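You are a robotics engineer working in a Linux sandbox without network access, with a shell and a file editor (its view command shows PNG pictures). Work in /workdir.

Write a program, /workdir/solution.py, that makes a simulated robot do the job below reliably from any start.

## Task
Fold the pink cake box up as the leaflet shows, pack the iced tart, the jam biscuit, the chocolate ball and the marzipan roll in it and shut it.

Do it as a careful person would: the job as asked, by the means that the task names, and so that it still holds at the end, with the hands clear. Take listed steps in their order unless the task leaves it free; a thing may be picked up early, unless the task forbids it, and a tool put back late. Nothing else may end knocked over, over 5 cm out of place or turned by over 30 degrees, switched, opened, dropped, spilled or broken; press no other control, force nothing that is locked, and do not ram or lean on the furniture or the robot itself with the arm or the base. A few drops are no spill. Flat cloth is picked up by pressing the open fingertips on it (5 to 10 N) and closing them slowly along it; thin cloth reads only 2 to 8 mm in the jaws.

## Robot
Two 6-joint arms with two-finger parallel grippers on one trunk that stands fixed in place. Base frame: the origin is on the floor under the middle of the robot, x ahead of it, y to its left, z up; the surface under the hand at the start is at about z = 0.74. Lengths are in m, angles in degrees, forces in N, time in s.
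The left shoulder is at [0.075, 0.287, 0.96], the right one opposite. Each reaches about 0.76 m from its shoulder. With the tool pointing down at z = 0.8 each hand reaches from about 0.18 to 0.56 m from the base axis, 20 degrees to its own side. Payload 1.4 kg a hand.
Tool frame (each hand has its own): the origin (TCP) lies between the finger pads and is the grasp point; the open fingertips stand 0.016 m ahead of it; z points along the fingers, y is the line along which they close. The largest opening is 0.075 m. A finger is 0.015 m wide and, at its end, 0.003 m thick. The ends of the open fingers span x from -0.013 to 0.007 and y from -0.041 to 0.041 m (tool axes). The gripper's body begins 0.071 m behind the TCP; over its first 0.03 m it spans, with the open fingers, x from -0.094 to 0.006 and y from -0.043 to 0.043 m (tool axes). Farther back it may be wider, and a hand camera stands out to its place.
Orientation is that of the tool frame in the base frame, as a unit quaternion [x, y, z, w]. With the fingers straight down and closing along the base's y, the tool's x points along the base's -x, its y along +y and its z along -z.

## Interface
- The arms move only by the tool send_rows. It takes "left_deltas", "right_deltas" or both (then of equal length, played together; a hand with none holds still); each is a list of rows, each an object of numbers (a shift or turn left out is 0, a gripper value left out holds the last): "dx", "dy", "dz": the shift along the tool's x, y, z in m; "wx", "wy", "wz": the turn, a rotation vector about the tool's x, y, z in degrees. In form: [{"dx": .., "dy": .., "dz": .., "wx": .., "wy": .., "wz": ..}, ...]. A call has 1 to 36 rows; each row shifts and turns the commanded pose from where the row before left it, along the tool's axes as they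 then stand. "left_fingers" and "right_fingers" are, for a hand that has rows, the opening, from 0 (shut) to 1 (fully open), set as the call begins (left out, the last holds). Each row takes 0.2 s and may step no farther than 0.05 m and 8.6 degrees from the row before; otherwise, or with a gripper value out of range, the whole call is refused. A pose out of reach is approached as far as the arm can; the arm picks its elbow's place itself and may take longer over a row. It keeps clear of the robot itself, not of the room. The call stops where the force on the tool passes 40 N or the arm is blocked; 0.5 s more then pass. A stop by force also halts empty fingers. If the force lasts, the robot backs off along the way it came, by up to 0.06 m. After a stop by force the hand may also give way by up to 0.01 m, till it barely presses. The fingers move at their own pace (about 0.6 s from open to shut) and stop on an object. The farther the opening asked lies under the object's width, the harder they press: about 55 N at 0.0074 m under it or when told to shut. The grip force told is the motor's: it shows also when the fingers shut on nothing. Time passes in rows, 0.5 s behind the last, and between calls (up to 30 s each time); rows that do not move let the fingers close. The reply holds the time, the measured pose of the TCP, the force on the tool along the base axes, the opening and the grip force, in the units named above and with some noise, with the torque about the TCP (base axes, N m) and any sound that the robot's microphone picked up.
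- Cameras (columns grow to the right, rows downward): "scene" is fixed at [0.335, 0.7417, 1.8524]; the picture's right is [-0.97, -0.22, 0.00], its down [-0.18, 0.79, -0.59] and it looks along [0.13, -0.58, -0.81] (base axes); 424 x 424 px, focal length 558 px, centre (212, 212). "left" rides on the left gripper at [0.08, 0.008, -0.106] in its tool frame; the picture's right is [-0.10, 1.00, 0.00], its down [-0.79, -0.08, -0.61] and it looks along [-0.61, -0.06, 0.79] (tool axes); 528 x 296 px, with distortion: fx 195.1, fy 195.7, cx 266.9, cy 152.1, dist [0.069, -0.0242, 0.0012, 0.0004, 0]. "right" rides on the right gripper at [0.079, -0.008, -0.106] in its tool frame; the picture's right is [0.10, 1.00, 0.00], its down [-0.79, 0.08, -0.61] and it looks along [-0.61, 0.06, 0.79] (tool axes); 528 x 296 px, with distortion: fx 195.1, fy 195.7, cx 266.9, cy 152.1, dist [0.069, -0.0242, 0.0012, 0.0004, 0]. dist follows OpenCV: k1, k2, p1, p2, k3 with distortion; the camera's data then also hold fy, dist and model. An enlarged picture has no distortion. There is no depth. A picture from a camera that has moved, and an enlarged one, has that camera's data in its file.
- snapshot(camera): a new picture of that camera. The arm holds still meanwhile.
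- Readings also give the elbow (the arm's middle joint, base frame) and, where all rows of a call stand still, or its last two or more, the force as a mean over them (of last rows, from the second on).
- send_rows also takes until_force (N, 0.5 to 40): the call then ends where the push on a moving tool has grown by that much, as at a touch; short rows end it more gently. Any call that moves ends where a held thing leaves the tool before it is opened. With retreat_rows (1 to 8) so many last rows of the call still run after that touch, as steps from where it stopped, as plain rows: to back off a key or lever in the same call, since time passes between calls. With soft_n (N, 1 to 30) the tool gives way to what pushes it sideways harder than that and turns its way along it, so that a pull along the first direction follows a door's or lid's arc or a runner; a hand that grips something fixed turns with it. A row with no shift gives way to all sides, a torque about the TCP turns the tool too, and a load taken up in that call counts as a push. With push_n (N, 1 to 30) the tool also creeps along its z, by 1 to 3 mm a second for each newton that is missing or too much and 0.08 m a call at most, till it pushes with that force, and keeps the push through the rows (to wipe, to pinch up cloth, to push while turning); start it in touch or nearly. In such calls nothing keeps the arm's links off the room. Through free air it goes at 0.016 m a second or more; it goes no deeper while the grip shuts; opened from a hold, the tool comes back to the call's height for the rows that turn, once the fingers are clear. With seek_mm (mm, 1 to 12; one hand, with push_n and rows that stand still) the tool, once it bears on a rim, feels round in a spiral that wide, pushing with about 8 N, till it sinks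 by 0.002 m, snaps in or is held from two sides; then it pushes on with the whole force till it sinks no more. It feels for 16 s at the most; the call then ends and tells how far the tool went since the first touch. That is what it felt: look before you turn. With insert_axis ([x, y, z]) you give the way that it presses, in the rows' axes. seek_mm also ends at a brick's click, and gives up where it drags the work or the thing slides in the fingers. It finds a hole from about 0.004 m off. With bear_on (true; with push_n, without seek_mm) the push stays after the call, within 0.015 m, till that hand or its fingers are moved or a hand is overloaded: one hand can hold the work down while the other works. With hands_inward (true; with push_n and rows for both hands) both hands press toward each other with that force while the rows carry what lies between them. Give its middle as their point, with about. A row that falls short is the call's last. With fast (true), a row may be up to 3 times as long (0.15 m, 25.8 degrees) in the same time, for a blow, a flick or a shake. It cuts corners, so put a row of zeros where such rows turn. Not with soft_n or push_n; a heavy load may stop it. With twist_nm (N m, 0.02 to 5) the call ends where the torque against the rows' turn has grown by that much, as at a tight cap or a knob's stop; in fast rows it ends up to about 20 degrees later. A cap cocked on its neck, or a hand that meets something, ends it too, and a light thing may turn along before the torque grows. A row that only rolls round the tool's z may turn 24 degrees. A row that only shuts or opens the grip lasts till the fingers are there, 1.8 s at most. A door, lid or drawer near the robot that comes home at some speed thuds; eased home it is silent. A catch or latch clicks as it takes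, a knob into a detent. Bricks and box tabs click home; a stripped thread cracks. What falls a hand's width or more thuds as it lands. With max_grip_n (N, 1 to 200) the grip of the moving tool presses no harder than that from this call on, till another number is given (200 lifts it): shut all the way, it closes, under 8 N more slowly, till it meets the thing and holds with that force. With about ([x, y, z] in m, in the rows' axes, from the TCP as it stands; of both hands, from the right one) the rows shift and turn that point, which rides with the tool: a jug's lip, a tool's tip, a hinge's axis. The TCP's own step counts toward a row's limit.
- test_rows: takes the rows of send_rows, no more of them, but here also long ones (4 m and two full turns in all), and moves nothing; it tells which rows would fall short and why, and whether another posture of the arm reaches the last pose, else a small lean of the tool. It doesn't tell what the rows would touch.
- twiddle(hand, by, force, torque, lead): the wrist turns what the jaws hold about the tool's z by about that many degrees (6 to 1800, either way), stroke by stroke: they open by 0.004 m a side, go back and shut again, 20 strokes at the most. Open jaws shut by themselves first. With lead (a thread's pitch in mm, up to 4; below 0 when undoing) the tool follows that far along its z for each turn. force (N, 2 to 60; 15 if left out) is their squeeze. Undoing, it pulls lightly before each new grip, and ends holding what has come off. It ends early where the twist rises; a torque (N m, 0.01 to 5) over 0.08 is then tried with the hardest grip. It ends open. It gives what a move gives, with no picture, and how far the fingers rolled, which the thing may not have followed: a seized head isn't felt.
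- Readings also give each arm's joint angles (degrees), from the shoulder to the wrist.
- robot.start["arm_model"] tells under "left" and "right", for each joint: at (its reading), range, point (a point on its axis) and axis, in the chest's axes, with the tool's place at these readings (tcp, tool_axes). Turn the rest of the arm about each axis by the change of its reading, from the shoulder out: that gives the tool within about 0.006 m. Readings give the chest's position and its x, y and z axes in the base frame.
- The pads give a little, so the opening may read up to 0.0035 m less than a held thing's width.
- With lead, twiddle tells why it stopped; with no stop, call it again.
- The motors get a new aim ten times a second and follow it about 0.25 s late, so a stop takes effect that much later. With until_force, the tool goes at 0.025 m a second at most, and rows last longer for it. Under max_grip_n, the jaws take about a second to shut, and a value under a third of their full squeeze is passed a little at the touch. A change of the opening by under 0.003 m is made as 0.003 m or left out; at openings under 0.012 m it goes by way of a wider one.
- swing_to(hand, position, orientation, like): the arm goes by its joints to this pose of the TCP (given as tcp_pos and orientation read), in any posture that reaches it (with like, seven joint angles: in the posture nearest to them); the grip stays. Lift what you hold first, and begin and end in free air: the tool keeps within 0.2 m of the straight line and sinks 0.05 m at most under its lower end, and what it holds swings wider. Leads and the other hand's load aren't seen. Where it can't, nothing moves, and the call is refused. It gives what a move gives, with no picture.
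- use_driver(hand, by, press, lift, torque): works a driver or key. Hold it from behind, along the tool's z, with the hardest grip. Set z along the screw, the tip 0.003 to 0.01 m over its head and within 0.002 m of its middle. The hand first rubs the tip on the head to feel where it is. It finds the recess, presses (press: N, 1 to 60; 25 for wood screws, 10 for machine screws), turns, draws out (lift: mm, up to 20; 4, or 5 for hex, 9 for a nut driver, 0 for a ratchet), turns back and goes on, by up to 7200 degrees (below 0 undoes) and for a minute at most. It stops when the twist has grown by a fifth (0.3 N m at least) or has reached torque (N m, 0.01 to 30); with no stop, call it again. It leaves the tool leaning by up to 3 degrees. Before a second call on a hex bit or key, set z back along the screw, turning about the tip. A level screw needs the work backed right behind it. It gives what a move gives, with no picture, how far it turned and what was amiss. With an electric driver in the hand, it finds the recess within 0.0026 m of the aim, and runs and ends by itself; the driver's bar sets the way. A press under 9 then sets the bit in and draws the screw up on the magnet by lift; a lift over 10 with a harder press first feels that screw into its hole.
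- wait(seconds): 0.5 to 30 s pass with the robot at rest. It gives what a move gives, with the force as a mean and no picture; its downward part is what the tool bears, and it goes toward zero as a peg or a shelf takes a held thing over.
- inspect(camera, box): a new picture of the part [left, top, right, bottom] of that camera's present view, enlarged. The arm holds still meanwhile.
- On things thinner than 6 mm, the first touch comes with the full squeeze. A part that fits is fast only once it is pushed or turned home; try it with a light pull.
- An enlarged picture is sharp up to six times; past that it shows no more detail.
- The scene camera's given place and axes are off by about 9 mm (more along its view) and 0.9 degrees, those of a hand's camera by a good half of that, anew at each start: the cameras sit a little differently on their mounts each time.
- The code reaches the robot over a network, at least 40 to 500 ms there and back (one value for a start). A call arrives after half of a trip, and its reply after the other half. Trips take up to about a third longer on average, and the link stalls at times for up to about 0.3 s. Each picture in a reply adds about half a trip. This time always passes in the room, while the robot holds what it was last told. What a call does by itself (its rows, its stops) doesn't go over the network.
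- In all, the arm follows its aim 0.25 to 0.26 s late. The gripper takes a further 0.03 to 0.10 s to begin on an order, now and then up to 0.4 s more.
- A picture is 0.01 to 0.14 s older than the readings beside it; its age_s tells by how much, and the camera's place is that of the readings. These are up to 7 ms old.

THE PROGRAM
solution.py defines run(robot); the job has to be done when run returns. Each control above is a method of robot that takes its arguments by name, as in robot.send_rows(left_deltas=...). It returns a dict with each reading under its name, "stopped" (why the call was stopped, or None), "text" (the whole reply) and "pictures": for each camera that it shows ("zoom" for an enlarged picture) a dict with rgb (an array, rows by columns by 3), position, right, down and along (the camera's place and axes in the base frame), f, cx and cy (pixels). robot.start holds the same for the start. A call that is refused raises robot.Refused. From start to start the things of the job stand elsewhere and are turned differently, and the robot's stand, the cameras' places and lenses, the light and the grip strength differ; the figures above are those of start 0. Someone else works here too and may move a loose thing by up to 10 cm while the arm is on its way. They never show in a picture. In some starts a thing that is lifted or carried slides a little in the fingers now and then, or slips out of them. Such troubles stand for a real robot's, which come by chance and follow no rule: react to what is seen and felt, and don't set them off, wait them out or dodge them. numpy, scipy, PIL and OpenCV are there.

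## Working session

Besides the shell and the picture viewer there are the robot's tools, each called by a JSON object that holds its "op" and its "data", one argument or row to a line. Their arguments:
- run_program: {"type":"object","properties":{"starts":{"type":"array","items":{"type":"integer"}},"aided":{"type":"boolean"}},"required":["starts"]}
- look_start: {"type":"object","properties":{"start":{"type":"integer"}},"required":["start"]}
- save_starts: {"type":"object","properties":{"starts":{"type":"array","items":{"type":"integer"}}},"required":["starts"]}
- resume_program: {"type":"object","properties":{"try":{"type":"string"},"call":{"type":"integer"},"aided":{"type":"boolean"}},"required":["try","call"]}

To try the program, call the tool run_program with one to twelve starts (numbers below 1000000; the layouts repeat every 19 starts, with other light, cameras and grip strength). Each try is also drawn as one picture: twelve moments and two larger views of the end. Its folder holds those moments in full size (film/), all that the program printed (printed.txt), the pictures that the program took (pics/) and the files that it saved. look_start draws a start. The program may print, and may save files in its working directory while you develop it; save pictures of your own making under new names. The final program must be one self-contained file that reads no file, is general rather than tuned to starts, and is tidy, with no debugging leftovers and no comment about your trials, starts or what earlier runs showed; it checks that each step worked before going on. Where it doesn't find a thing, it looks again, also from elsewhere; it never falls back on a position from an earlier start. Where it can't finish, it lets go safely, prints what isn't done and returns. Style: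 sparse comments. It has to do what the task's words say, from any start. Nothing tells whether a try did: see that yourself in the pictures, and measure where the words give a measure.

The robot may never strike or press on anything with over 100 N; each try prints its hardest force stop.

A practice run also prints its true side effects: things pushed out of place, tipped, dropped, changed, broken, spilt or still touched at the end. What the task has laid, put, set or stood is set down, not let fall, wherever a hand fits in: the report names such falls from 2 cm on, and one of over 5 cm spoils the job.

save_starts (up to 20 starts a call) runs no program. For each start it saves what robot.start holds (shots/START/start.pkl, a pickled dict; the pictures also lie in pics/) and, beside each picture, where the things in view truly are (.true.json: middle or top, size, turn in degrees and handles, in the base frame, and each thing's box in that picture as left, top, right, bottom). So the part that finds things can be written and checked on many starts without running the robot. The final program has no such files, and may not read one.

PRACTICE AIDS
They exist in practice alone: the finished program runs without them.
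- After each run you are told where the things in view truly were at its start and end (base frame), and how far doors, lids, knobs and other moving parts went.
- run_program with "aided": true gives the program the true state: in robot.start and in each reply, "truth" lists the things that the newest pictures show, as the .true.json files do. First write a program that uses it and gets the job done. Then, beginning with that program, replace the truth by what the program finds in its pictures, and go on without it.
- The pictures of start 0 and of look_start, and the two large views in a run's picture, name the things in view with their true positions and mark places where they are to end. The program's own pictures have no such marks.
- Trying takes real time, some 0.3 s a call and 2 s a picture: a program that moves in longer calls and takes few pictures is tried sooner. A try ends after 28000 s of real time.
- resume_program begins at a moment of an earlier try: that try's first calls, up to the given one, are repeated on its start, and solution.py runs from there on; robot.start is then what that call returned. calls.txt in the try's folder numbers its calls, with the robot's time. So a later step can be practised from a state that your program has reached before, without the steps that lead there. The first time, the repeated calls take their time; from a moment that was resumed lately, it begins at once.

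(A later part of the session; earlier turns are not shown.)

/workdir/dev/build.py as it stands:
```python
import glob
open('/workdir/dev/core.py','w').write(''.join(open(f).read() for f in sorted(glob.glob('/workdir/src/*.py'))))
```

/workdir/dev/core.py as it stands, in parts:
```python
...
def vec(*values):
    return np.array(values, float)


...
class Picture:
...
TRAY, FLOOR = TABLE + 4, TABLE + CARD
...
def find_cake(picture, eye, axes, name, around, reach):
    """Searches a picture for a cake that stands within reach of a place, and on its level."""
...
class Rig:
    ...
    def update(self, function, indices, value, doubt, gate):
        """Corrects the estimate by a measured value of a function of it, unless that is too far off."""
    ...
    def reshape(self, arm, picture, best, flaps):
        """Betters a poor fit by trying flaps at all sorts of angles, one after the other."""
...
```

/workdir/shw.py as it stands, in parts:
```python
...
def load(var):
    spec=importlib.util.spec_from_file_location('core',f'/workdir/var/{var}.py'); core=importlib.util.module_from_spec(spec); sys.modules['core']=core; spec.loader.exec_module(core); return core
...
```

```bash
cd /workdir && cat src/c_rig.py
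```

```text
# ---------------------------------------------------------------- the robot and what it knows

BOX, ANGLES = slice(0, 3), slice(3, 3 + len(FLAPS))
Fit = namedtuple('Fit', 'score inliers spill bare surprise state covariance')
FINGER_APEXES = np.array([[3, -38.75, -2.3], [3, 38.75, -2.3]])


class Arm:
    def __init__(self, name, start):
        self.name, self.side = name, 1 if name == 'left' else -1
        first = ANGLES.stop + (12 if self.side < 0 else 0)
        self.offsets, self.mount_errors = slice(first, first + 6), slice(first + 6, first + 12)
        self.read(start)
        self.command = self.sent = self.reading
        self.sag, self.drag, self.adrift = np.zeros(6), np.zeros(6), False
        self.looked_from = self.joints
        self.calibrations = 0
        (tip, R), picture = self.reading, Picture(start['pictures'][name])
        self.mount = R.T @ (picture.position - tip), R.T @ picture.axes

    def read(self, reply):
        R = Rotation.from_quat(reply[self.name + '_orientation']).as_matrix()
        self.reading = np.array(reply[self.name + '_tcp_pos']) * 1000 + R @ TIP, R
        self.joints = inverse(self.side, *self.reading)
        self.width, self.squeeze = reply[self.name + '_width'] * 1000, reply[self.name + '_gripper_force']

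    def lead(self, pose):
        """Takes a pose as the next command; returns what to send so that sag and friction are made up for."""
        joints = inverse(self.side, *pose, REACH)
        step = joints - inverse(self.side, *self.command, REACH)
        self.drag = np.clip(self.drag + step / 2, -JOINT_DRAG, JOINT_DRAG)
        self.command = pose
        return forward(self.side, np.clip(joints + self.sag + self.drag, JOINT_RANGE[:, 0] + 1, JOINT_RANGE[:, 1] - 1))

    def trim(self):
        """Learns the joints' sag while the hand bears on nothing, or after a stop where the command lies."""
        self.sag = inverse(self.side, *self.sent) - self.joints - self.drag
        if self.adrift or np.abs(self.sag).max() > 2.5:
            self.command, self.sent = self.reading, forward(self.side, self.joints + self.drag)
            self.sag, self.adrift = np.zeros(6), False

    def halt(self):
        self.command = self.sent = self.reading
        self.adrift = True

    def camera_mount(self, state):
        errors = state[self.mount_errors]
        return self.mount[0] + errors[:3], turn(errors[3:]) @ self.mount[1]

    def camera(self, state, joints=None):
        tip, R = forward(self.side, (self.joints if joints is None else joints) + state[self.offsets])
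        position, axes = self.camera_mount(state)
        return tip + R @ position, R @ axes


def box_frame(state):
    return vec(state[0], state[1], TABLE), rot(Z, state[2])


def box_view(state, position, axes):
    o, B = box_frame(state)
    return B.T @ (position - o), B.T @ axes


def assume(state, covariance, index, value, doubt):
    state[index] = value
    covariance[index, :] = covariance[:, index] = 0
    covariance[index, index] = doubt ** 2


def linearise(function, state, indices):
    value = function(state)
    J = np.zeros((len(value), len(state)))
    for i in indices:
        J[:, i] = (function(state + 0.01 * np.eye(len(state))[i]) - value) / 0.01
    return J


def rows_between(start, goal, step, swing):
    """Rows that take the fingertips straight to the goal, each with the pose it ends in."""
    (tip0, R0), (tip1, R1) = start, goal
    w = rotvec(R0.T @ R1)
    n = max(1, int(np.ceil(max(np.linalg.norm(tip1 - tip0) / step, np.linalg.norm(w) / swing))))
    poses = [(tip0 + (tip1 - tip0) * k / n, R0 @ turn(w * k / n)) for k in range(n + 1)]
    rows = []
    for (a, A), (b, B) in zip(poses, poses[1:]):
        shift = A.T @ (b - B @ TIP - a + A @ TIP) / 1000
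        rows.append((dict(zip(('dx', 'dy', 'dz', 'wx', 'wy', 'wz'), map(float, (*shift, *w / n)))), (b, B)))
    return rows


class Rig:
    """Keeps one Kalman estimate of the box's pose, its flaps' angles and each arm's joint and camera errors."""

    def __init__(self, robot):
        self.robot = robot
        self.left, self.right = self.arms = [Arm(name, robot.start) for name in ('left', 'right')]
        self.state = np.zeros(ANGLES.stop + 24)
        arm_errors = [1.2, 1.2, 1.2, 1.8, 1.8, 1.8, 4, 4, 4, 0.35, 0.35, 0.35]
        self.covariance = np.diag(vec(100, 100, 30, *[0.05] * len(FLAPS), *arm_errors * 2) ** 2)
        self.stopped, self.clicks, self.fixed = None, 0, set()

    def angle(self, flap):
        return self.state[ANGLES][FLAPS.index(flap)]

    def expect(self, flap, angle, doubt):
        assume(self.state, self.covariance, ANGLES.start + FLAPS.index(flap), angle, doubt)

    def fix(self, *flaps):
        for flap in flaps:
            self.expect(flap, 89.5, 0.6)
            self.fixed.add(flap)

    def loosen(self, shift, yaw):
        self.covariance[BOX, BOX] += np.diag([shift, shift, yaw]) ** 2

    def angles(self, shape):
        return [shape.get(flap, angle) for flap, angle in zip(FLAPS, self.state[ANGLES])]

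    def on(self, panel, point, shape=None):
        """Where a point of the flat blank lies in the box's frame, as it's folded now or with some other angles."""
        o, R = panel_frames(self.angles(shape or {}))[panel]
        return o + R @ point

    def to_world(self, point, R):
        o, B = box_frame(self.state)
        return o + B @ point, B @ R

    def pose(self, arm):
        """Where the fingertips truly are, in the base frame."""
        return forward(arm.side, arm.joints + self.state[arm.offsets])

    def where(self, arm, at=O):
        (o, B), (tip, R) = box_frame(self.state), self.pose(arm)
        return B.T @ (tip + R @ at - o)

    def aim_world(self, arm, point, R, force=O, at=O):
        """The command that brings the tool's point `at` there and lets it push with that force."""
        joints = inverse(arm.side, point - R @ at, R)
        torques = jacobian(arm.side, joints).T @ np.r_[force, np.cross(R @ at, force)]
        return forward(arm.side, joints - self.state[arm.offsets] + np.degrees(torques / JOINT_STIFFNESS))

    def aim(self, arm, point, R, force=O, at=O):
        return self.aim_world(arm, *self.to_world(point, R), box_frame(self.state)[1] @ force, at)

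    def take(self, reply):
        for arm in self.arms:
            arm.read(reply)
        self.stopped = reply['stopped'] or ('out of reach' if 'out of reach' in reply['text'] else None)
        self.clicks += reply['text'].count('click')
        return reply

    def run(self, paths, step=25, swing=7.5, openings=None, pause=0, **options):
        """Plays the arms' lists of commands together; tells whether they ran to their end."""
        plans = {}
        for arm, path in paths.items():
            plans[arm], path = [], [arm.lead(pose) for pose in path]
            for start, goal in zip([arm.sent] + path, path or [arm.sent]):
                plans[arm] += rows_between(start, goal, step, swing)
        length = max(map(len, plans.values())) + pause
        for first in range(0, length, 36):
            arguments = dict(options)
            for arm, plan in plans.items():
                plan += [({'dx': 0.0}, plan[-1][1])] * (length - len(plan))
                arguments[arm.name + '_deltas'] = [row for row, _ in plan[first:first + 36]]
                arm.sent = plan[first:first + 36][-1][1]
            for arm, opening in (openings or {}).items():
                arguments[arm.name + '_fingers'] = float(np.clip(opening / 75, 0, 1))
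            self.take(self.robot.send_rows(**arguments))
            if self.stopped:
                self.recover(plans)
                return False
        return True

    def recover(self, movers):
        """A stop takes the push off both hands; the one that only held something gets its push back."""
        reason = self.stopped
        holders = {arm: [arm.command] for arm in self.arms if arm not in movers and arm.name not in reason}
        for arm in movers if reason == 'out of reach' else self.arms:
            arm.halt()
        pushing = any(np.linalg.norm(path[0][0] - arm.reading[0]) > 12 for arm, path in holders.items())
        if pushing and reason != 'out of reach':
            self.run(holders, step=12)
        self.stopped = reason

    def interrupted(self):
        return self.stopped not in (None, 'out of reach')

    def move(self, arm, *path, opening=None, **options):
        return self.run({arm: list(path)}, openings=None if opening is None else {arm: opening}, **options)

    def wait(self, seconds):
        self.take(self.robot.wait(seconds=seconds))

    def transit(self, arm, goal, height):
        """Commands that rise to a height over the table, swing over by the joints and come down on the goal."""
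        def raised(tip, R, share=1):
            overhang = max(0, np.max(BALL_RADII[7:] - HAND_BALLS @ R[2]))
            return within_reach(arm.side, tip + share * max(0, TABLE + height + overhang - tip[2]) * Z, R)

        def rise(tip, R):
            count = 1 + int(np.linalg.norm(raised(tip, R)[0] - tip) / 40)
            return [raised(tip, R, (k + 1) / count) for k in range(count)]

        up, down = rise(*arm.command), rise(*goal)[::-1]
        first, last = inverse(arm.side, *up[-1]), inverse(arm.side, *down[0])
        n = int(np.ceil(max(np.abs(last - first).max() / 14, np.linalg.norm(down[0][0] - up[-1][0]) / 70, 1)))
        path = up + [raised(*forward(arm.side, first + (last - first) * k / n)) for k in range(1, n)] + down
        return [pose for before, pose in zip([arm.command] + path, path + [goal])
                if np.linalg.norm(pose[0] - before[0]) + np.linalg.norm(pose[1] - before[1]) > 1e-3]

    def snapshot(self, arm):
        picture = Picture(self.robot.snapshot(camera=arm.name)['pictures'][arm.name])
        R = picture.axes @ arm.mount[1].T
        arm.joints = inverse(arm.side, picture.position - R @ arm.mount[0], R)
        moved = np.minimum(np.abs(arm.joints - arm.looked_from) / 25, 1)
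        self.covariance[arm.offsets, arm.offsets] += np.diag(0.04 * moved + 0.002)
        arm.looked_from = arm.joints
        if not self.stopped:
            arm.trim()
        if arm.width > 74 and arm.calibrations < 4:
            self.calibrate(arm, picture)
        return self.mask_hands(arm, picture)

    def mask_hands(self, arm, picture):
        position, axes = arm.camera(self.state)
        for each in self.arms:
            tip, R = self.pose(each)
            hulls = [tip + hull @ R.T for hull in hand_hulls(each.width)]
            if each is not arm:
                balls = arm_balls(each.side, each.joints + self.state[each.offsets])
                hulls += [centre + 1.3 * radius * np.r_[np.eye(3), -np.eye(3)]
                          for centre, radius in zip(balls, BALL_RADII[:12])]
            picture.hide([(hull - position) @ axes for hull in hulls], 5 if each is arm else 12)
        return picture

    def update(self, function, indices, value, doubt, gate):
        """Corrects the estimate by a measured value of a function of it, unless that is too far off."""
        J = linearise(function, self.state, indices)
        spread, surprise = J @ self.covariance @ J.T + doubt ** 2 * np.eye(len(J)), value - function(self.state)
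        if surprise @ np.linalg.solve(spread, surprise) > gate:
            return False
        gain = self.covariance @ J.T @ np.linalg.inv(spread)
        self.state = self.state + gain @ surprise
        self.covariance = self.covariance - gain @ J @ self.covariance
        return True

    def feel_table(self, arm, at, height):
        """Learns from a light touch at a known height."""
        def level(state):
            tip, R = forward(arm.side, arm.joints + state[arm.offsets])
            return (tip + R @ at)[2:] - TABLE

        self.note(f'touch {level(self.state)[0] - height:.1f}')
        self.update(level, np.r_[arm.offsets], height, 1, 30)

    def calibrate(self, arm, picture):
        """Learns how the camera sits from where it sees the open fingertips."""
        def apexes(state):
            position, axes = arm.camera_mount(state)
            return picture.project((FINGER_APEXES - position) @ axes).ravel()

        seen = picture.fingertips(picture.project((FINGER_APEXES - arm.mount[0]) @ arm.mount[1]))
        if seen is not None:
            arm.calibrations += self.update(apexes, np.r_[arm.mount_errors], seen.ravel(), 0.8, 20)

    def view(self, arm, state=None):
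        """The camera's pose in the box's frame."""
        state = self.state if state is None else state
        return box_view(state, *arm.camera(state))

    def fit(self, arm, picture, state, covariance, spans=(20, 12, 6, 4, 3, 3)):
        """Corrects an estimate by a picture and rates the result."""
        position, axes = self.view(arm, state)

        def seen(other):
            p, R = self.view(arm, other)
            return np.r_[p - position, rotvec(R @ axes.T), other[ANGLES] - state[ANGLES]]

        J = linearise(seen, state, np.r_[BOX, ANGLES, arm.offsets, arm.mount_errors])
        spread = J @ covariance @ J.T + np.diag(np.r_[[0.3] * 3, [0.1] * 3, [0.01] * len(FLAPS)]) ** 2
        change, left, inliers = fit_box(picture, position, axes, state[ANGLES], spread, spans)
        mask = picture.silhouette(position + change[:3], turn(change[3:6]) @ axes, state[ANGLES] + change[6:])
        core = cv2.erode(mask, np.ones((5, 5), np.uint8)) > 0
        around = cv2.dilate(mask, np.ones((41, 41), np.uint8)) > cv2.dilate(mask, np.ones((7, 7), np.uint8))
        patches = cv2.connectedComponents(np.uint8(picture.pink))[1]
        joined = np.isin(patches, np.unique(patches[picture.pink & core]))
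        pink = max(np.sum(picture.pink & core), 1)
        spill = np.sum(joined & around & (picture.lost_red < 0.03)) / pink
        bare = np.sum((picture.pinkness < -0.2) & ~picture.dark & core) / pink
        surprise = change @ np.linalg.solve(spread, change)
        gain, shift = covariance @ J.T @ np.linalg.inv(spread), 0 * state
        for _ in range(5):
            shift = gain @ (change - seen(state + shift) + J @ shift)
        score = inliers + np.sum(picture.evidence * mask, dtype=int) / 25 - surprise / 2
        return Fit(score, inliers, spill, bare, surprise, state + shift, covariance - gain @ (spread - left) @ gain.T)

    def refit(self, arm, picture, guess, shift, yaw, flaps=()):
        """Fits from a rough guess of the box's pose and of some flaps' angles."""
        state, covariance = self.state.copy(), self.covariance + np.diag(self.play(2.5)) ** 2
        for i, doubt in [(0, shift), (1, shift), (2, yaw)] + [(ANGLES.start + FLAPS.index(flap), 10) for flap in flaps]:
            assume(state, covariance, i, guess[i], doubt)
        fit = self.fit(arm, picture, state, covariance, (30, 20, 12, 6, 4, 3, 3))
        return fit._replace(score=fit.score - 15)

    def search(self, arm, picture, reach, yaws, *more):
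        """Fits for a box that may lie anywhere around."""
        views = [(picture, *arm.camera(self.state))] + [(each, each.position, each.axes) for each in more]
        poses = search_box(views, self.state[ANGLES], self.state[BOX], reach, yaws)
        return [self.refit(arm, picture, pose, 20, 8) for pose in poses]

    def reshape(self, arm, picture, best, flaps):
        """Betters a poor fit by trying flaps at all sorts of angles, one after the other."""
        changed = set()
        for flap, angle in product(flaps * 2, range(-46, 93, 23)):
            if flap not in self.fixed and (angle >= 0 or flap == 'lid') and (best.spill > 0.004 or best.bare > 0.02):
                guess = best.state.copy()
                guess[ANGLES.start + FLAPS.index(flap)] = angle
                fit = self.refit(arm, picture, guess, 12, 4, changed | {flap})
                if fit.score > best.score + 15:
                    best, changed = fit, changed | {flap}
        return best

    def play(self, degrees):
        """A doubt for each entry of the state that is the angle of a bent flap which nothing holds."""
        doubts = np.zeros(len(self.state))
        doubts[ANGLES] = [degrees * (abs(self.angle(flap)) > 4 and flap not in self.fixed) for flap in FLAPS]
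        return doubts

    def adopt(self, fits):
        self.best = best = max(fits, key=lambda fit: fit.score)
        if best.inliers < 25 or best.spill > 0.06 or best.bare > 0.5:
            return False
        self.state, self.covariance = best.state, best.covariance
        return True

    def look(self, arm, flap=None, angles=(None,), doubt=5):
        """Updates the estimate from a new picture, trying each of several angles for a flap."""
        return self.judge(arm, self.snapshot(arm), flap, angles, doubt)

    def judge(self, arm, picture, flap, angles, doubt):
        self.covariance += np.diag(self.play(1)) ** 2
        fits = []
        for angle in angles:
            state, covariance = self.state.copy(), self.covariance.copy()
            if flap:
                assume(state, covariance, ANGLES.start + FLAPS.index(flap), angle, doubt)
            fits.append(self.fit(arm, picture, state, covariance))
        best = max(fits, key=lambda fit: fit.score)
        if best.inliers < 45 or best.spill > 0.015 or best.bare > 0.2 or best.surprise > 30:
            fits += self.search(arm, picture, 132, self.state[2] + np.arange(-48, 49, 6))
            fits += [self.refit(arm, picture, fit.state, 15, 8) for fit in (best, max(fits, key=attrgetter('score')))]
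        return self.adopt(fits)
```

```bash
cd /workdir && ls runs/113_start50004 runs/113_start50004/film; cat runs/113_start50004/printed.txt
```

```text
runs/113_start50004:
calls.txt
film
film.png
pics
printed.txt
solution.py

runs/113_start50004/film:
00_0s.png
01_33s.png
02_65s.png
03_115s.png
04_173s.png
05_244s.png
06_346s.png
07_484s.png
08_635s.png
09_788s.png
10_923s.png
11_1033s.png
```

View /workdir/runs/113_start50004/film.png

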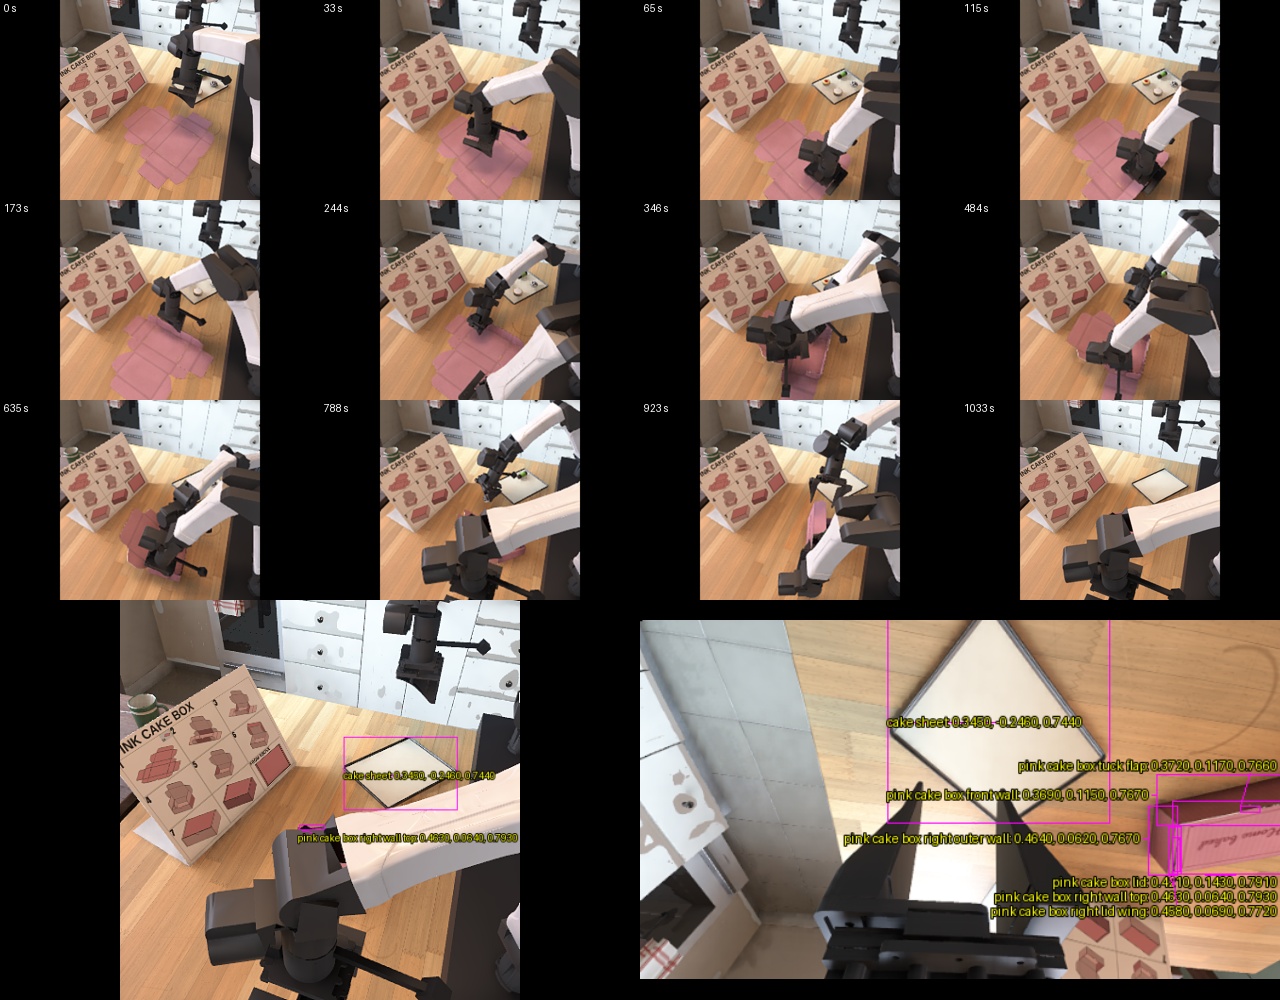

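```bash
cd /workdir && cat src/h_job.py; cat drv.py; ls runs/112_start39997
```

```text
# ---------------------------------------------------------------- the job

# Each step, in words, and the flaps whose angles are in doubt after it has gone wrong.
STEPS = (
    (Closer.survey, 'finding the blank', ()),
    (Closer.fold_front, 'the front wall', ('front',)),
    (Closer.fold_back, 'the back wall', ('back', 'lid', 'left wing')),
    (Closer.fold_left_ears, 'the left ears', ('left front ear', 'left back ear', 'front', 'back', 'lid')),
    (Closer.fold_right_side, 'the right ears and side wall',
     ('right outer', 'right top', 'right inner', 'right front ear', 'right back ear')),
    (Closer.fold_left_side, 'the left side wall',
     ('left outer', 'left top', 'left inner', 'left front ear', 'left back ear')),
    (Closer.pack, 'packing the cakes', ('lid', 'left wing')),
    (Closer.shut, 'shutting the lid', ('lid', 'tuck', 'left wing', 'right wing')),
)


def attempt(job, step, flaps):
    """Does a step; after a failure it lets go, sees how the box stands and takes the step up from there."""
    for tries in range(1, 4):
        try:
            if tries > 1:
                job.clear_hands()
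                job.survey(flaps)
                job.park(job.left)
            return step(job)
        except (Failure, job.robot.Refused, ValueError) as failure:
            if tries == 3:
                raise Failure(failure)
            print(f'Once more, as {failure}.')


def run(robot):
    job = Closer(robot)
    job.park(job.right)
    for done, (step, _, flaps) in enumerate(STEPS):
        try:
            attempt(job, step, flaps)
        except Failure as failure:
            print(f'Giving up, as {failure}. Not done:', ', '.join(words for _, words, _ in STEPS[done:]))
            break
    job.clear_hands()
import sys; sys.path.insert(0,'/workdir/dev')
from harness import *
@guard
def run(robot): drive(robot)
cakes.pkl
calls.txt
ck_fold_back.pkl
ck_fold_front.pkl
ck_fold_left_ears.pkl
ck_fold_left_side.pkl
ck_fold_right_side.pkl
ck_pack.pkl
ck_shut.pkl
ck_survey.pkl
film
film.png
log.txt
ov
pics
printed.txt
solution.py
```

```bash
cd /workdir && cat src/f_pack.py; grep -n "cakes.pkl" -B12 -A6 dev/harness.py | head -60; ls *.py
```

```text
# ---------------------------------------------------------------- packing; cakes are kept track of in the base frame

GRIP_HEIGHT, CARRY_HEIGHT, CAKE_GRIP = 2, 80, 3
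PACK_POSE, GATE = vec(335, 140, 38), vec(0, -180, CARRY_HEIGHT)
TRAY_VIEWS = ((420, -230, 80), (470, -190, 0), (330, -200, 0), (420, -120, 80), (420, -330, 70), (400, 20, 60))
Plan = namedtuple('Plan', 'room lean take give goal')


def leaning(yaw, lean):
    return hand(yaw, heading(yaw), lean)


def arm_room(arm, tip, R):
    """How far a pose in the base frame is from the joints' ends (degrees) and from the robot's body (2 mm)."""
    joints = inverse(arm.side, tip, R)
    balls, radii = arm_balls(arm.side, joints)[3:], BALL_RADII[3:]
    return min(joint_margin(joints), np.min(balls[:, 0] - radii - np.where(balls[:, 2] - radii < 905, 164, 125)) / 2)


def cake_outline(name, find):
    cake = CAKES[name]
    ends = [O] if find.axis is None else [20 * heading(find.axis), -20 * heading(find.axis)]
    return np.vstack([find.foot + end + cake.width / 2 * RING + 0.7 * cake.height * Z for end in ends])


class Packer(Folder):
    def __init__(self, robot):
        super().__init__(robot)
        self.cakes, self.packed, self.places, self.surveys = {}, [], [], 0

    def set_box(self):
        """Takes the box by its left wall to where the right hand reaches all of its floor."""
        arm = self.left
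        tip, R = self.grip_wall(arm)
        self.carry(arm, (tip + Z, R), PACK_POSE)
        self.move(arm, opening=40)
        self.withdraw(arm)
        self.move(arm, opening=75)
        self.confirm(arm)
        self.note('set', arm)
        self.park(arm)

    def spot(self, name, share=1):
        return vec(*self.state[:2], FLOOR) + share * rot(Z, self.state[2]) @ vec(*CAKES[name].spot, 0)

    def inside_box(self, point):
        o, B = box_frame(self.state)
        return np.all(np.abs((point - o) @ B)[:2] < (HALF_DEPTH, HALF_WIDTH))

    def sight(self, name, picture, around, reach):
        """The best match for a cake on the tray or the table near a place, or in the box."""
        camera, others = self.right.camera(self.state), [find.foot for find in self.cakes.values()] + [O]
        finds = [Find(0, around, None)]
        for level, centre, span in ((TRAY, around, reach), (TABLE, around, reach), (FLOOR, self.state, 90)):
            find = find_cake(picture, *camera, name, vec(*centre[:2], level), span)
            if self.inside_box(find.foot) == (level == FLOOR) and cdist([find.foot], others).min() > 36:
                finds.append(find._replace(score=find.score - 0.08 * (level != TRAY)))
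        return max(finds, key=attrgetter('score'))

    def survey_cakes(self, name):
        """Searches for the cakes from above until the one named is found."""
        for _ in TRAY_VIEWS:
            x, y, yaw = TRAY_VIEWS[self.surveys % len(TRAY_VIEWS)]
            self.surveys += 1
            self.travel(self.right, within_reach(-1, vec(x, y, 940), leaning(yaw, -12)), 75)
            picture = self.snapshot(self.right)
            for (sure, near), each in product(((0.66, np.inf), (0.53, 190)), CAKES):
                if each not in self.cakes:
                    find = self.sight(each, picture, vec(420, y + 30, TABLE), 270)
                    if find.score > sure and cdist([find.foot], self.places + [O]).min() < near:
                        self.cakes[each] = find
                        self.places += [find.foot] * int(find.foot[2] == TRAY)
            if name in self.cakes:
                return
        raise Failure(f'the {name} is not to be found')

    def plan(self, name, goals, headings):
        """The lean, the goal and the headings at both ends that leave the right hand most room."""
        cake, find, (o, B) = CAKES[name], self.cakes[name], box_frame(self.state)
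        card = o + np.r_[self.rim(), place(self.state[ANGLES], FACE, FACE_OWNER)[0]] @ B.T
        others = [cake_outline(*item) for item in self.cakes.items() if item[0] != name]
        things = np.vstack([card[card[:, 2] > TABLE + 4]] + others)

        def room(foot, yaw, lean, opening):
            R, tip = leaning(yaw, lean), foot + GRIP_HEIGHT * Z
            least = min(arm_room(self.right, tip, R), arm_room(self.right, tip + 70 * Z, R),
                        *[2 * hand_distance((things - tip - rise * Z) @ R, opening).min() + 12 for rise in (0, 30)])
            return min(least, 12) + least / 20

        plans = []
        for lean in range(-20, 45, 4):
            yaws = range(-120, 131, 10) if find.axis is None else (find.axis, find.axis + 180)
            here, take = max((room(find.foot, yaw, lean, min(75, cake.width + 26)), yaw) for yaw in yaws)
            for goal in goals:
                there, give = max((room(goal, yaw, lean, cake.width + 4), yaw) for yaw in headings)
                plans.append(Plan(min(here, there) - abs(lean - 22) / 10, lean, take, give, goal))
        return max(plans, key=attrgetter('room'))

    def next_move(self, name):
        """Plans a cake's way into the box, or else to a handier place on the tray."""
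        turns = np.arange(-30, 61, 10) if self.cakes[name].axis is None else 90
        plans = [self.plan(name, [self.spot(name)], np.atleast_1d(self.state[2] + turns))]
        if plans[0].room < 1 and self.places:
            taken = [find.foot for find in self.cakes.values()]
            middle = vec(*np.mean(self.places, 0)[:2], TRAY)
            free = [goal for goal in self.places + [middle] if cdist([goal], taken).min() > 60]
            plans += [self.plan(name, free, range(-90, 91, 30))] if free else []
        return max(plans, key=attrgetter('room'))

    def recheck(self, name, reach, sure=0.6):
        """Looks at a cake again; tells whether it still stands about where it was thought to."""
        before = self.cakes.pop(name)
        picture = self.snapshot(self.right)
        find = find_cake(picture, *self.right.camera(self.state), name, before.foot, reach)
        if find.score < sure:
            find = max(find, self.sight(name, picture, before.foot, 120), key=attrgetter('score'))
        self.note(f'saw {find.score:.2f} {(find.foot - before.foot)} {find.axis}')
        if find.score < min(sure, 0.52):
            return False
        self.cakes[name] = find
        return np.linalg.norm(find.foot - before.foot) < reach

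    def holding(self, name):
        return self.right.squeeze > 1.1 and self.right.width < CAKES[name].width + 2

    def pick(self, name, plan):
        """Takes a cake up by its sides; returns the tool's point at its foot, or None."""
        arm, cake = self.right, CAKES[name]
        corner = lower_corner(leaning(0, plan.lean))

        def aim(height, force=O):
            _, foot, axis = self.cakes[name]
            yaw = plan.take if axis is None else plan.take + wrap(axis - plan.take, 180)
            R = leaning(yaw, plan.lean)
            return self.aim_world(arm, foot + heading(yaw) + (height - R[2] @ corner) * Z, R, force)

        self.travel(arm, aim(80), 75)
        if not self.recheck(name, 40):
            return None
        self.move(arm, aim(52), step=15)
        if not self.recheck(name, 15):
            return None
        (eye, axes), find = arm.camera(self.state), self.cakes[name]
        ray = axes.T @ (find.foot + 15 * Z - eye)
        self.move(arm, aim(52), aim(8), step=10, opening=min(75, cake.width + 26))
        self.move(arm, aim(0, -6 * Z), step=4, pause=1)
        self.feel_table(arm, corner, find.foot[2] - TABLE)
        eye, axes = arm.camera(self.state, arm.looked_from)
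        middle = eye + axes @ ray * (find.foot[2] + 15 - eye[2]) / (axes[2] @ ray)
        self.cakes[name] = find._replace(foot=vec(*middle[:2], find.foot[2]))
        self.move(arm, aim(GRIP_HEIGHT), step=5, pause=1)
        self.note(f'before {self.cakes[name].foot - self.pose(arm)[0]}')
        self.move(arm, opening=0.8 * cake.width, max_grip_n=CAKE_GRIP, pause=6)
        tip, R = self.pose(arm)
        along, offset = unit(R[:, 0] * [1, 1, 0]), self.cakes[name].foot - tip
        foot = R.T @ (np.clip(offset @ along, -2, 4) * along + offset[2] * Z)
        self.note(f'offset {offset @ along:.1f} {offset @ R[:, 1]:.1f} {offset[2]:.1f}')
        self.note(f'grip {foot} {arm.squeeze} N', arm)
        if self.holding(name):
            self.move(arm, aim(30), step=12)
        return foot if self.holding(name) else None

    def bring(self, name, R, foot):
        """Carries a cake past the lid's wing and over its spot; tells whether the box is there to take it."""
        arm = self.right
        gate = self.aim_world(arm, self.to_world(GATE, R)[0], R, at=foot)
        aim = lambda: self.aim_world(arm, self.spot(name) + CARRY_HEIGHT * Z, R, at=foot)
        self.move(arm, *self.transit(arm, gate, 50), swing=7)
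        for _ in range(4):
            if not self.holding(name) or not self.look(arm) or self.astray(PACK_POSE):
                break
            if np.linalg.norm(aim()[0] - arm.command[0]) < 15:
                return True
            self.move(arm, aim())
        self.move(arm, gate)
        return False

    def put(self, name, plan, foot):
        """Sets a cake down at its goal, or back where it was; tells whether it stayed in the fingers till then."""
        arm, yaw, goals = self.right, plan.give, [plan.goal]
        aim = lambda goal, height: self.aim_world(arm, goal + height * Z, leaning(yaw, plan.lean), at=foot)
        packing = plan.goal[2] == FLOOR
        if packing and self.bring(name, leaning(yaw, plan.lean), foot):
            goals = [self.spot(name, share) for share in (1, 0.85, 0.7)]
            self.move(arm, aim(goals[0], 62), step=10)
        elif self.holding(name):
            if packing:
                yaw, goals = plan.take, [self.cakes[name].foot]
            self.move(arm, *self.transit(arm, aim(goals[0], 45), 50), swing=7)
        if not self.holding(name):
            return False
        self.move(arm, aim(goals[0], 30), step=8, pause=1)
        self.snapshot(arm)
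        for goal in goals:
            self.move(arm, aim(goal, 30), aim(goal, -2), step=6, pause=1)
            self.note('down', arm, foot)
            if self.where(arm, foot)[2] < goal[2] - TABLE + 10:
                break
        held = self.holding(name)
        self.move(arm, opening=CAKES[name].width + 4, max_grip_n=200, pause=1)
        self.move(arm, aim(goal, 85), step=12)
        self.move(arm, opening=75)
        self.loosen(3, 2)
        self.cakes[name] = Find(1, goal, None if self.cakes[name].axis is None else yaw)
        if packing and goal[2] != FLOOR:
            raise Failure('the box is not where it was')
        return held

    def pack_cake(self, name):
        for _ in range(8):
            if self.astray(PACK_POSE):
                self.park(self.right)
                self.set_box()
            for each in self.packed:
                self.cakes[each] = self.cakes[each]._replace(foot=self.spot(each))
            if name not in self.cakes:
                self.survey_cakes(name)
            if np.linalg.norm(self.cakes[name].foot - self.spot(name)) < 21:
                return self.packed.append(name)
            plan = self.next_move(name)
            self.note(f'{name} plan {np.rint(plan[:4])}')
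            foot = self.pick(name, plan)
            if foot is not None and self.put(name, plan, foot):
                self.recheck(name, 14, 0.3)
            elif self.right.width < 74:
                self.move(self.right, opening=min(75, CAKES[name].width + 20), max_grip_n=200)
                self.cakes.pop(name, None)
        raise Failure(f'the {name} does not get into the box')

    def pack(self):
        for name in CAKES:
            if name not in self.packed:
                self.pack_cake(name)
        self.park(self.right)


41-            p0=s.where(arm); before=copy.deepcopy({k:v for k,v in s.__dict__.items() if k in('state','covariance','left','right','arms','fixed')})
42-            t0=time.process_time(); ok=Base.judge(s,arm,pic,*a); r=s.robot; s.last=r.n; d=np.linalg.norm(s.where(arm)-p0); b=s.best
43-            T={f:r.truth[tname(f)]['now'] for f in FLAPS if tname(f) in r.seen}
44-            off=[f"{short(f)}={T[f]:.0f}({s.angle(f):.0f})" for f in T if abs(T[f]-s.angle(f))>7]
45-            if not ok or d>10 or b.inliers<45 or b.spill>0.015 or b.surprise>30 or off: log(f'  look#{r.n} {arm.name[0]} ok={ok} shift {d:.0f} n{b.inliers} sp{b.spill:.3f} bare{b.bare:.2f} su{b.surprise:.0f} {time.process_time()-t0:.1f}s',*off)
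46-            os.makedirs('ov',exist_ok=True); cv2.imwrite(f'ov/{r.n:03d}.jpg',overlay(pic,*s.view(arm,b.state),b.state[ANGLES]))
47-            pickle.dump((before,arm.name,r.lastpics[arm.name],a,T),open(f'ov/{r.n:03d}.pkl','wb'))
48-            return ok
49-        def snapshot(s,arm):
50-            s.pic=Base.snapshot(s,arm)
51-            if arm is s.right and s.step=='pack':
52-                T=s.robot.truth; s.shots.append(dict(n=s.robot.n,known=dict(s.cakes),state=s.state[:3].copy(),data=s.robot.lastpic,cam=arm.camera(s.state),pose=s.pose(arm),w=arm.width,truth={n:T[n] for n in CAKES if n in s.robot.seen},by=traceback.extract_stack()[-2].name))
53:                pickle.dump(s.shots,open('cakes.pkl','wb'))
54-            return s.pic
55-        step=None
56-        def ck(s,name):
57-            s.__dict__.pop("note",None)
58-            d={k:v for k,v in s.__dict__.items() if k not in('robot','pic','sight','shots','best')}
59-            pickle.dump((d,s.robot.n,s.robot.truth),open(f'ck_{name}.pkl','wb')); log(f'== ck {name} call {s.robot.n} t {s.robot.t}')
cmp.py
cmp2.py
drv.py
lay.py
lay2.py
light.py
light2.py
lint.py
mk.py
mont.py
pm.py
shw.py
solution.py
```

```bash
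cd /workdir && cat cmp.py; nproc; python3 - <<'E'
import sys,pickle
sys.path.insert(0,'dev')
import core
sys.modules['__main__'].__dict__.update({k:v for k,v in core.__dict__.items() if not k.startswith('__')})
S=pickle.load(open('runs/112_start39997/cakes.pkl','rb'))
print(len(S)); 
for s in S[:8]: print(s['n'],s['by'],list(s['known']),{k:(v if not isinstance(v,dict) else {a:b for a,b in v.items() if a in('middle','top','pos','size')}) for k,v in s['truth'].items()})
E
```

```text
"""cmp.py variant gain scale stride: replays recorded looks"""
import sys,glob,pickle,importlib.util,time,os
os.environ['OMP_NUM_THREADS']='1'
import numpy as np,cv2; cv2.setNumThreads(1)
var,gain,scale,stride=sys.argv[1],float(sys.argv[2]),float(sys.argv[3]),int(sys.argv[4])
spec=importlib.util.spec_from_file_location('core',f'/workdir/var/{var}.py'); core=importlib.util.module_from_spec(spec); sys.modules['core']=core; spec.loader.exec_module(core)
from core import *
res={}
for path in sorted(glob.glob('runs/112_*/ov/*.pkl'))[::stride]:
    b,name,pic,a,T=pickle.load(open(path,'rb'))
    g=Closer.__new__(Closer); g.__dict__.update(b); g.stopped=None; arm=g.left if name=='left' else g.right
    pic=dict(pic); pic['rgb']=np.uint8(np.minimum(np.asarray(pic['rgb'])*gain,255)*scale)
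    best=[]; ad=g.adopt; g.adopt=lambda fits:(best.append(max(fits,key=lambda f:f.score)),ad(fits))[1]
    ok=g.judge(arm,g.mask_hands(arm,Picture(pic)),*a); f=best[-1]
    err=max([abs(T[k]-f.state[ANGLES][FLAPS.index(k)]) for k in T]+[0])
    g.state=f.state
    res[path]=(ok,f.inliers,f.spill,f.bare,f.surprise,err,*g.where(arm))
pickle.dump(res,open(f'var/{var}_{gain}_{scale}.pkl','wb'))
2
26
374 survey_cakes [] {'iced tart': {'size': [0.054, 0.054, 0.025]}, 'jam biscuit': {'size': [0.048, 0.048, 0.024]}, 'chocolate ball': {'size': [0.042, 0.041, 0.03]}, 'marzipan roll': {'size': [0.026, 0.066, 0.025]}}
376 recheck ['jam biscuit', 'chocolate ball'] {'iced tart': {'size': [0.054, 0.054, 0.025]}, 'chocolate ball': {'size': [0.042, 0.041, 0.03]}, 'marzipan roll': {'size': [0.026, 0.066, 0.025]}}
378 recheck ['jam biscuit', 'chocolate ball'] {'iced tart': {'size': [0.054, 0.054, 0.025]}, 'chocolate ball': {'size': [0.042, 0.041, 0.03]}, 'marzipan roll': {'size': [0.026, 0.066, 0.025]}}
386 look ['jam biscuit', 'chocolate ball', 'iced tart'] {'iced tart': {'size': [0.054, 0.054, 0.025]}, 'chocolate ball': {'size': [0.042, 0.041, 0.03]}, 'marzipan roll': {'size': [0.026, 0.066, 0.025]}}
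388 look ['jam biscuit', 'chocolate ball', 'iced tart'] {'iced tart': {'size': [0.054, 0.054, 0.025]}, 'chocolate ball': {'size': [0.042, 0.041, 0.03]}}
391 put ['jam biscuit', 'chocolate ball', 'iced tart'] {'iced tart': {'size': [0.054, 0.054, 0.025]}, 'chocolate ball': {'size': [0.042, 0.041, 0.03]}}
397 recheck ['jam biscuit', 'chocolate ball'] {'iced tart': {'size': [0.054, 0.054, 0.025]}, 'chocolate ball': {'size': [0.042, 0.041, 0.03]}}
399 recheck ['chocolate ball', 'iced tart'] {'iced tart': {'size': [0.054, 0.054, 0.025]}, 'jam biscuit': {'size': [0.048, 0.048, 0.024]}, 'chocolate ball': {'size': [0.042, 0.041, 0.03]}, 'marzipan roll': {'size': [0.026, 0.066, 0.025]}}
```

```bash
cd /workdir && cat > ck_over.py <<'E'
import sys,pickle,glob,os
os.environ['OMP_NUM_THREADS']='1'
sys.path.insert(0,'dev')
import core
from core import *
cv2.setNumThreads(1)
gains=[float(g) for g in sys.argv[1].split(',')]
rows=[]
for path in sorted(glob.glob('runs/112_*/cakes.pkl')):
    S=pickle.load(open(path,'rb'))
    s=S[0]
    for gain in gains:
        pic=dict(s['data']); pic['rgb']=np.uint8(np.minimum(np.asarray(pic['rgb'])*gain,255))
        P=Picture(pic); out=[]
        for name,t in s['truth'].items():
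            p=np.array(t.get('at',t.get('middle',t.get('centre',[0,0,0]))))*1000 if False else None
            key=[k for k in t if isinstance(t[k],list) and len(t[k])==3 and k!='size'][0]
            p=np.array(t[key])*1000
            f=find_cake(P,*s['cam'],name,vec(420,-200,TRAY),270)
            out.append(f'{name[:4]} {f.score:.2f} {np.linalg.norm((f.foot-p)[:2]):4.0f}')
        print(path[5:19],gain,'tray',np.percentile(np.asarray(pic['rgb']).reshape(-1,3),97,axis=0),*out,sep=' | ',flush=True)
E
timeout 500 python3 ck_over.py 1,1.35
```

```text
112_start39997 | 1.0 | tray | [255. 236. 201.] | iced 0.84   18 | jam  0.81   17 | choc 0.79   26 | marz 0.34  226
112_start39997 | 1.35 | tray | [255. 255. 255.] | iced 0.84   18 | jam  0.85   18 | choc 0.77   26 | marz 0.38  111
112_start40132 | 1.0 | tray | [255. 254. 231.] | iced 0.64   15 | jam  0.76   18 | choc 0.71   15 | marz 0.52   20
112_start40132 | 1.35 | tray | [255. 255. 255.] | iced 0.51   15 | jam  0.70   19 | choc 0.70   15 | marz 0.52   24
112_start40268 | 1.0 | tray | [240. 215. 183.] | iced 0.75    5 | jam  0.86    7 | choc 0.80    2 | marz 0.93    4
112_start40268 | 1.35 | tray | [255. 255. 247.] | iced 0.77    5 | jam  0.85    7 | choc 0.81    2 | marz 0.91    4
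112_start40397 | 1.0 | tray | [227. 199. 185.] | iced 0.68   18 | jam  0.76   17 | choc 0.41  112 | marz 0.80   17
112_start40397 | 1.35 | tray | [255. 255. 249.] | iced 0.67   18 | jam  0.76   18 | choc 0.40  111 | marz 0.79   17
112_start40535 | 1.0 | tray | [232. 224. 203.] | iced 0.71    7 | jam  0.78    6 | choc 0.71    7 | marz 0.86    3
112_start40535 | 1.35 | tray | [255. 255. 255.] | iced 0.69    7 | jam  0.75    6 | choc 0.71    7 | marz 0.85    3
112_start40669 | 1.0 | tray | [239. 215. 186.] | iced 0.85   13 | jam  0.40  352 | choc 0.76   15 | marz 0.85   15
112_start40669 | 1.35 | tray | [255. 255. 251.] | iced 0.79   12 | jam  0.43  333 | choc 0.76   15 | marz 0.77   17
112_start40804 | 1.0 | tray | [255. 255. 242.] | iced 0.75   26 | jam  0.80   24 | choc 0.53   28 | marz 0.78   23
112_start40804 | 1.35 | tray | [255. 255. 255.] | iced 0.66   26 | jam  0.72   24 | choc 0.52   29 | marz 0.74   26
112_start40938 | 1.0 | tray | [247. 231. 212.] | iced 0.74   13 | jam  0.81    9 | choc 0.47  103 | marz 0.82    9
112_start40938 | 1.35 | tray | [255. 255. 255.] | iced 0.70   13 | jam  0.75    8 | choc 0.47  103 | marz 0.80    9
112_start41072 | 1.0 | tray | [251. 241. 232.] | iced 0.63   13 | jam  0.80   17 | choc 0.74    9 | marz 0.65   16
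112_start41072 | 1.35 | tray | [255. 255. 255.] | iced 0.62   13 | jam  0.76   17 | choc 0.74    9 | marz 0.66   17
112_start41206 | 1.0 | tray | [216. 178. 151.] | iced 0.70   12 | jam  0.82   17 | choc 0.78   13 | marz 0.87   17
112_start41206 | 1.35 | tray | [255. 240. 203.] | iced 0.76   12 | jam  0.81   17 | choc 0.79   13 | marz 0.87   17
112_start41340 | 1.0 | tray | [243. 237. 232.] | iced 0.67   13 | jam  0.83   16 | choc 0.77   16 | marz 0.74   17
112_start41340 | 1.35 | tray | [255. 255. 255.] | iced 0.72   13 | jam  0.80   17 | choc 0.77   16 | marz 0.72   18
112_start41474 | 1.0 | tray | [255. 216. 184.] | iced 0.79   23 | jam  0.77   21 | choc 0.80   26 | marz 0.63   24
112_start41474 | 1.35 | tray | [255. 255. 248.] | iced 0.77   23 | jam  0.69   20 | choc 0.76   27 | marz 0.63   24
```

```bash
cd /workdir && cp -r src bak/src_114 && python3 dev/build.py && cp drv.py solution.py
```

```text
(no output)
```

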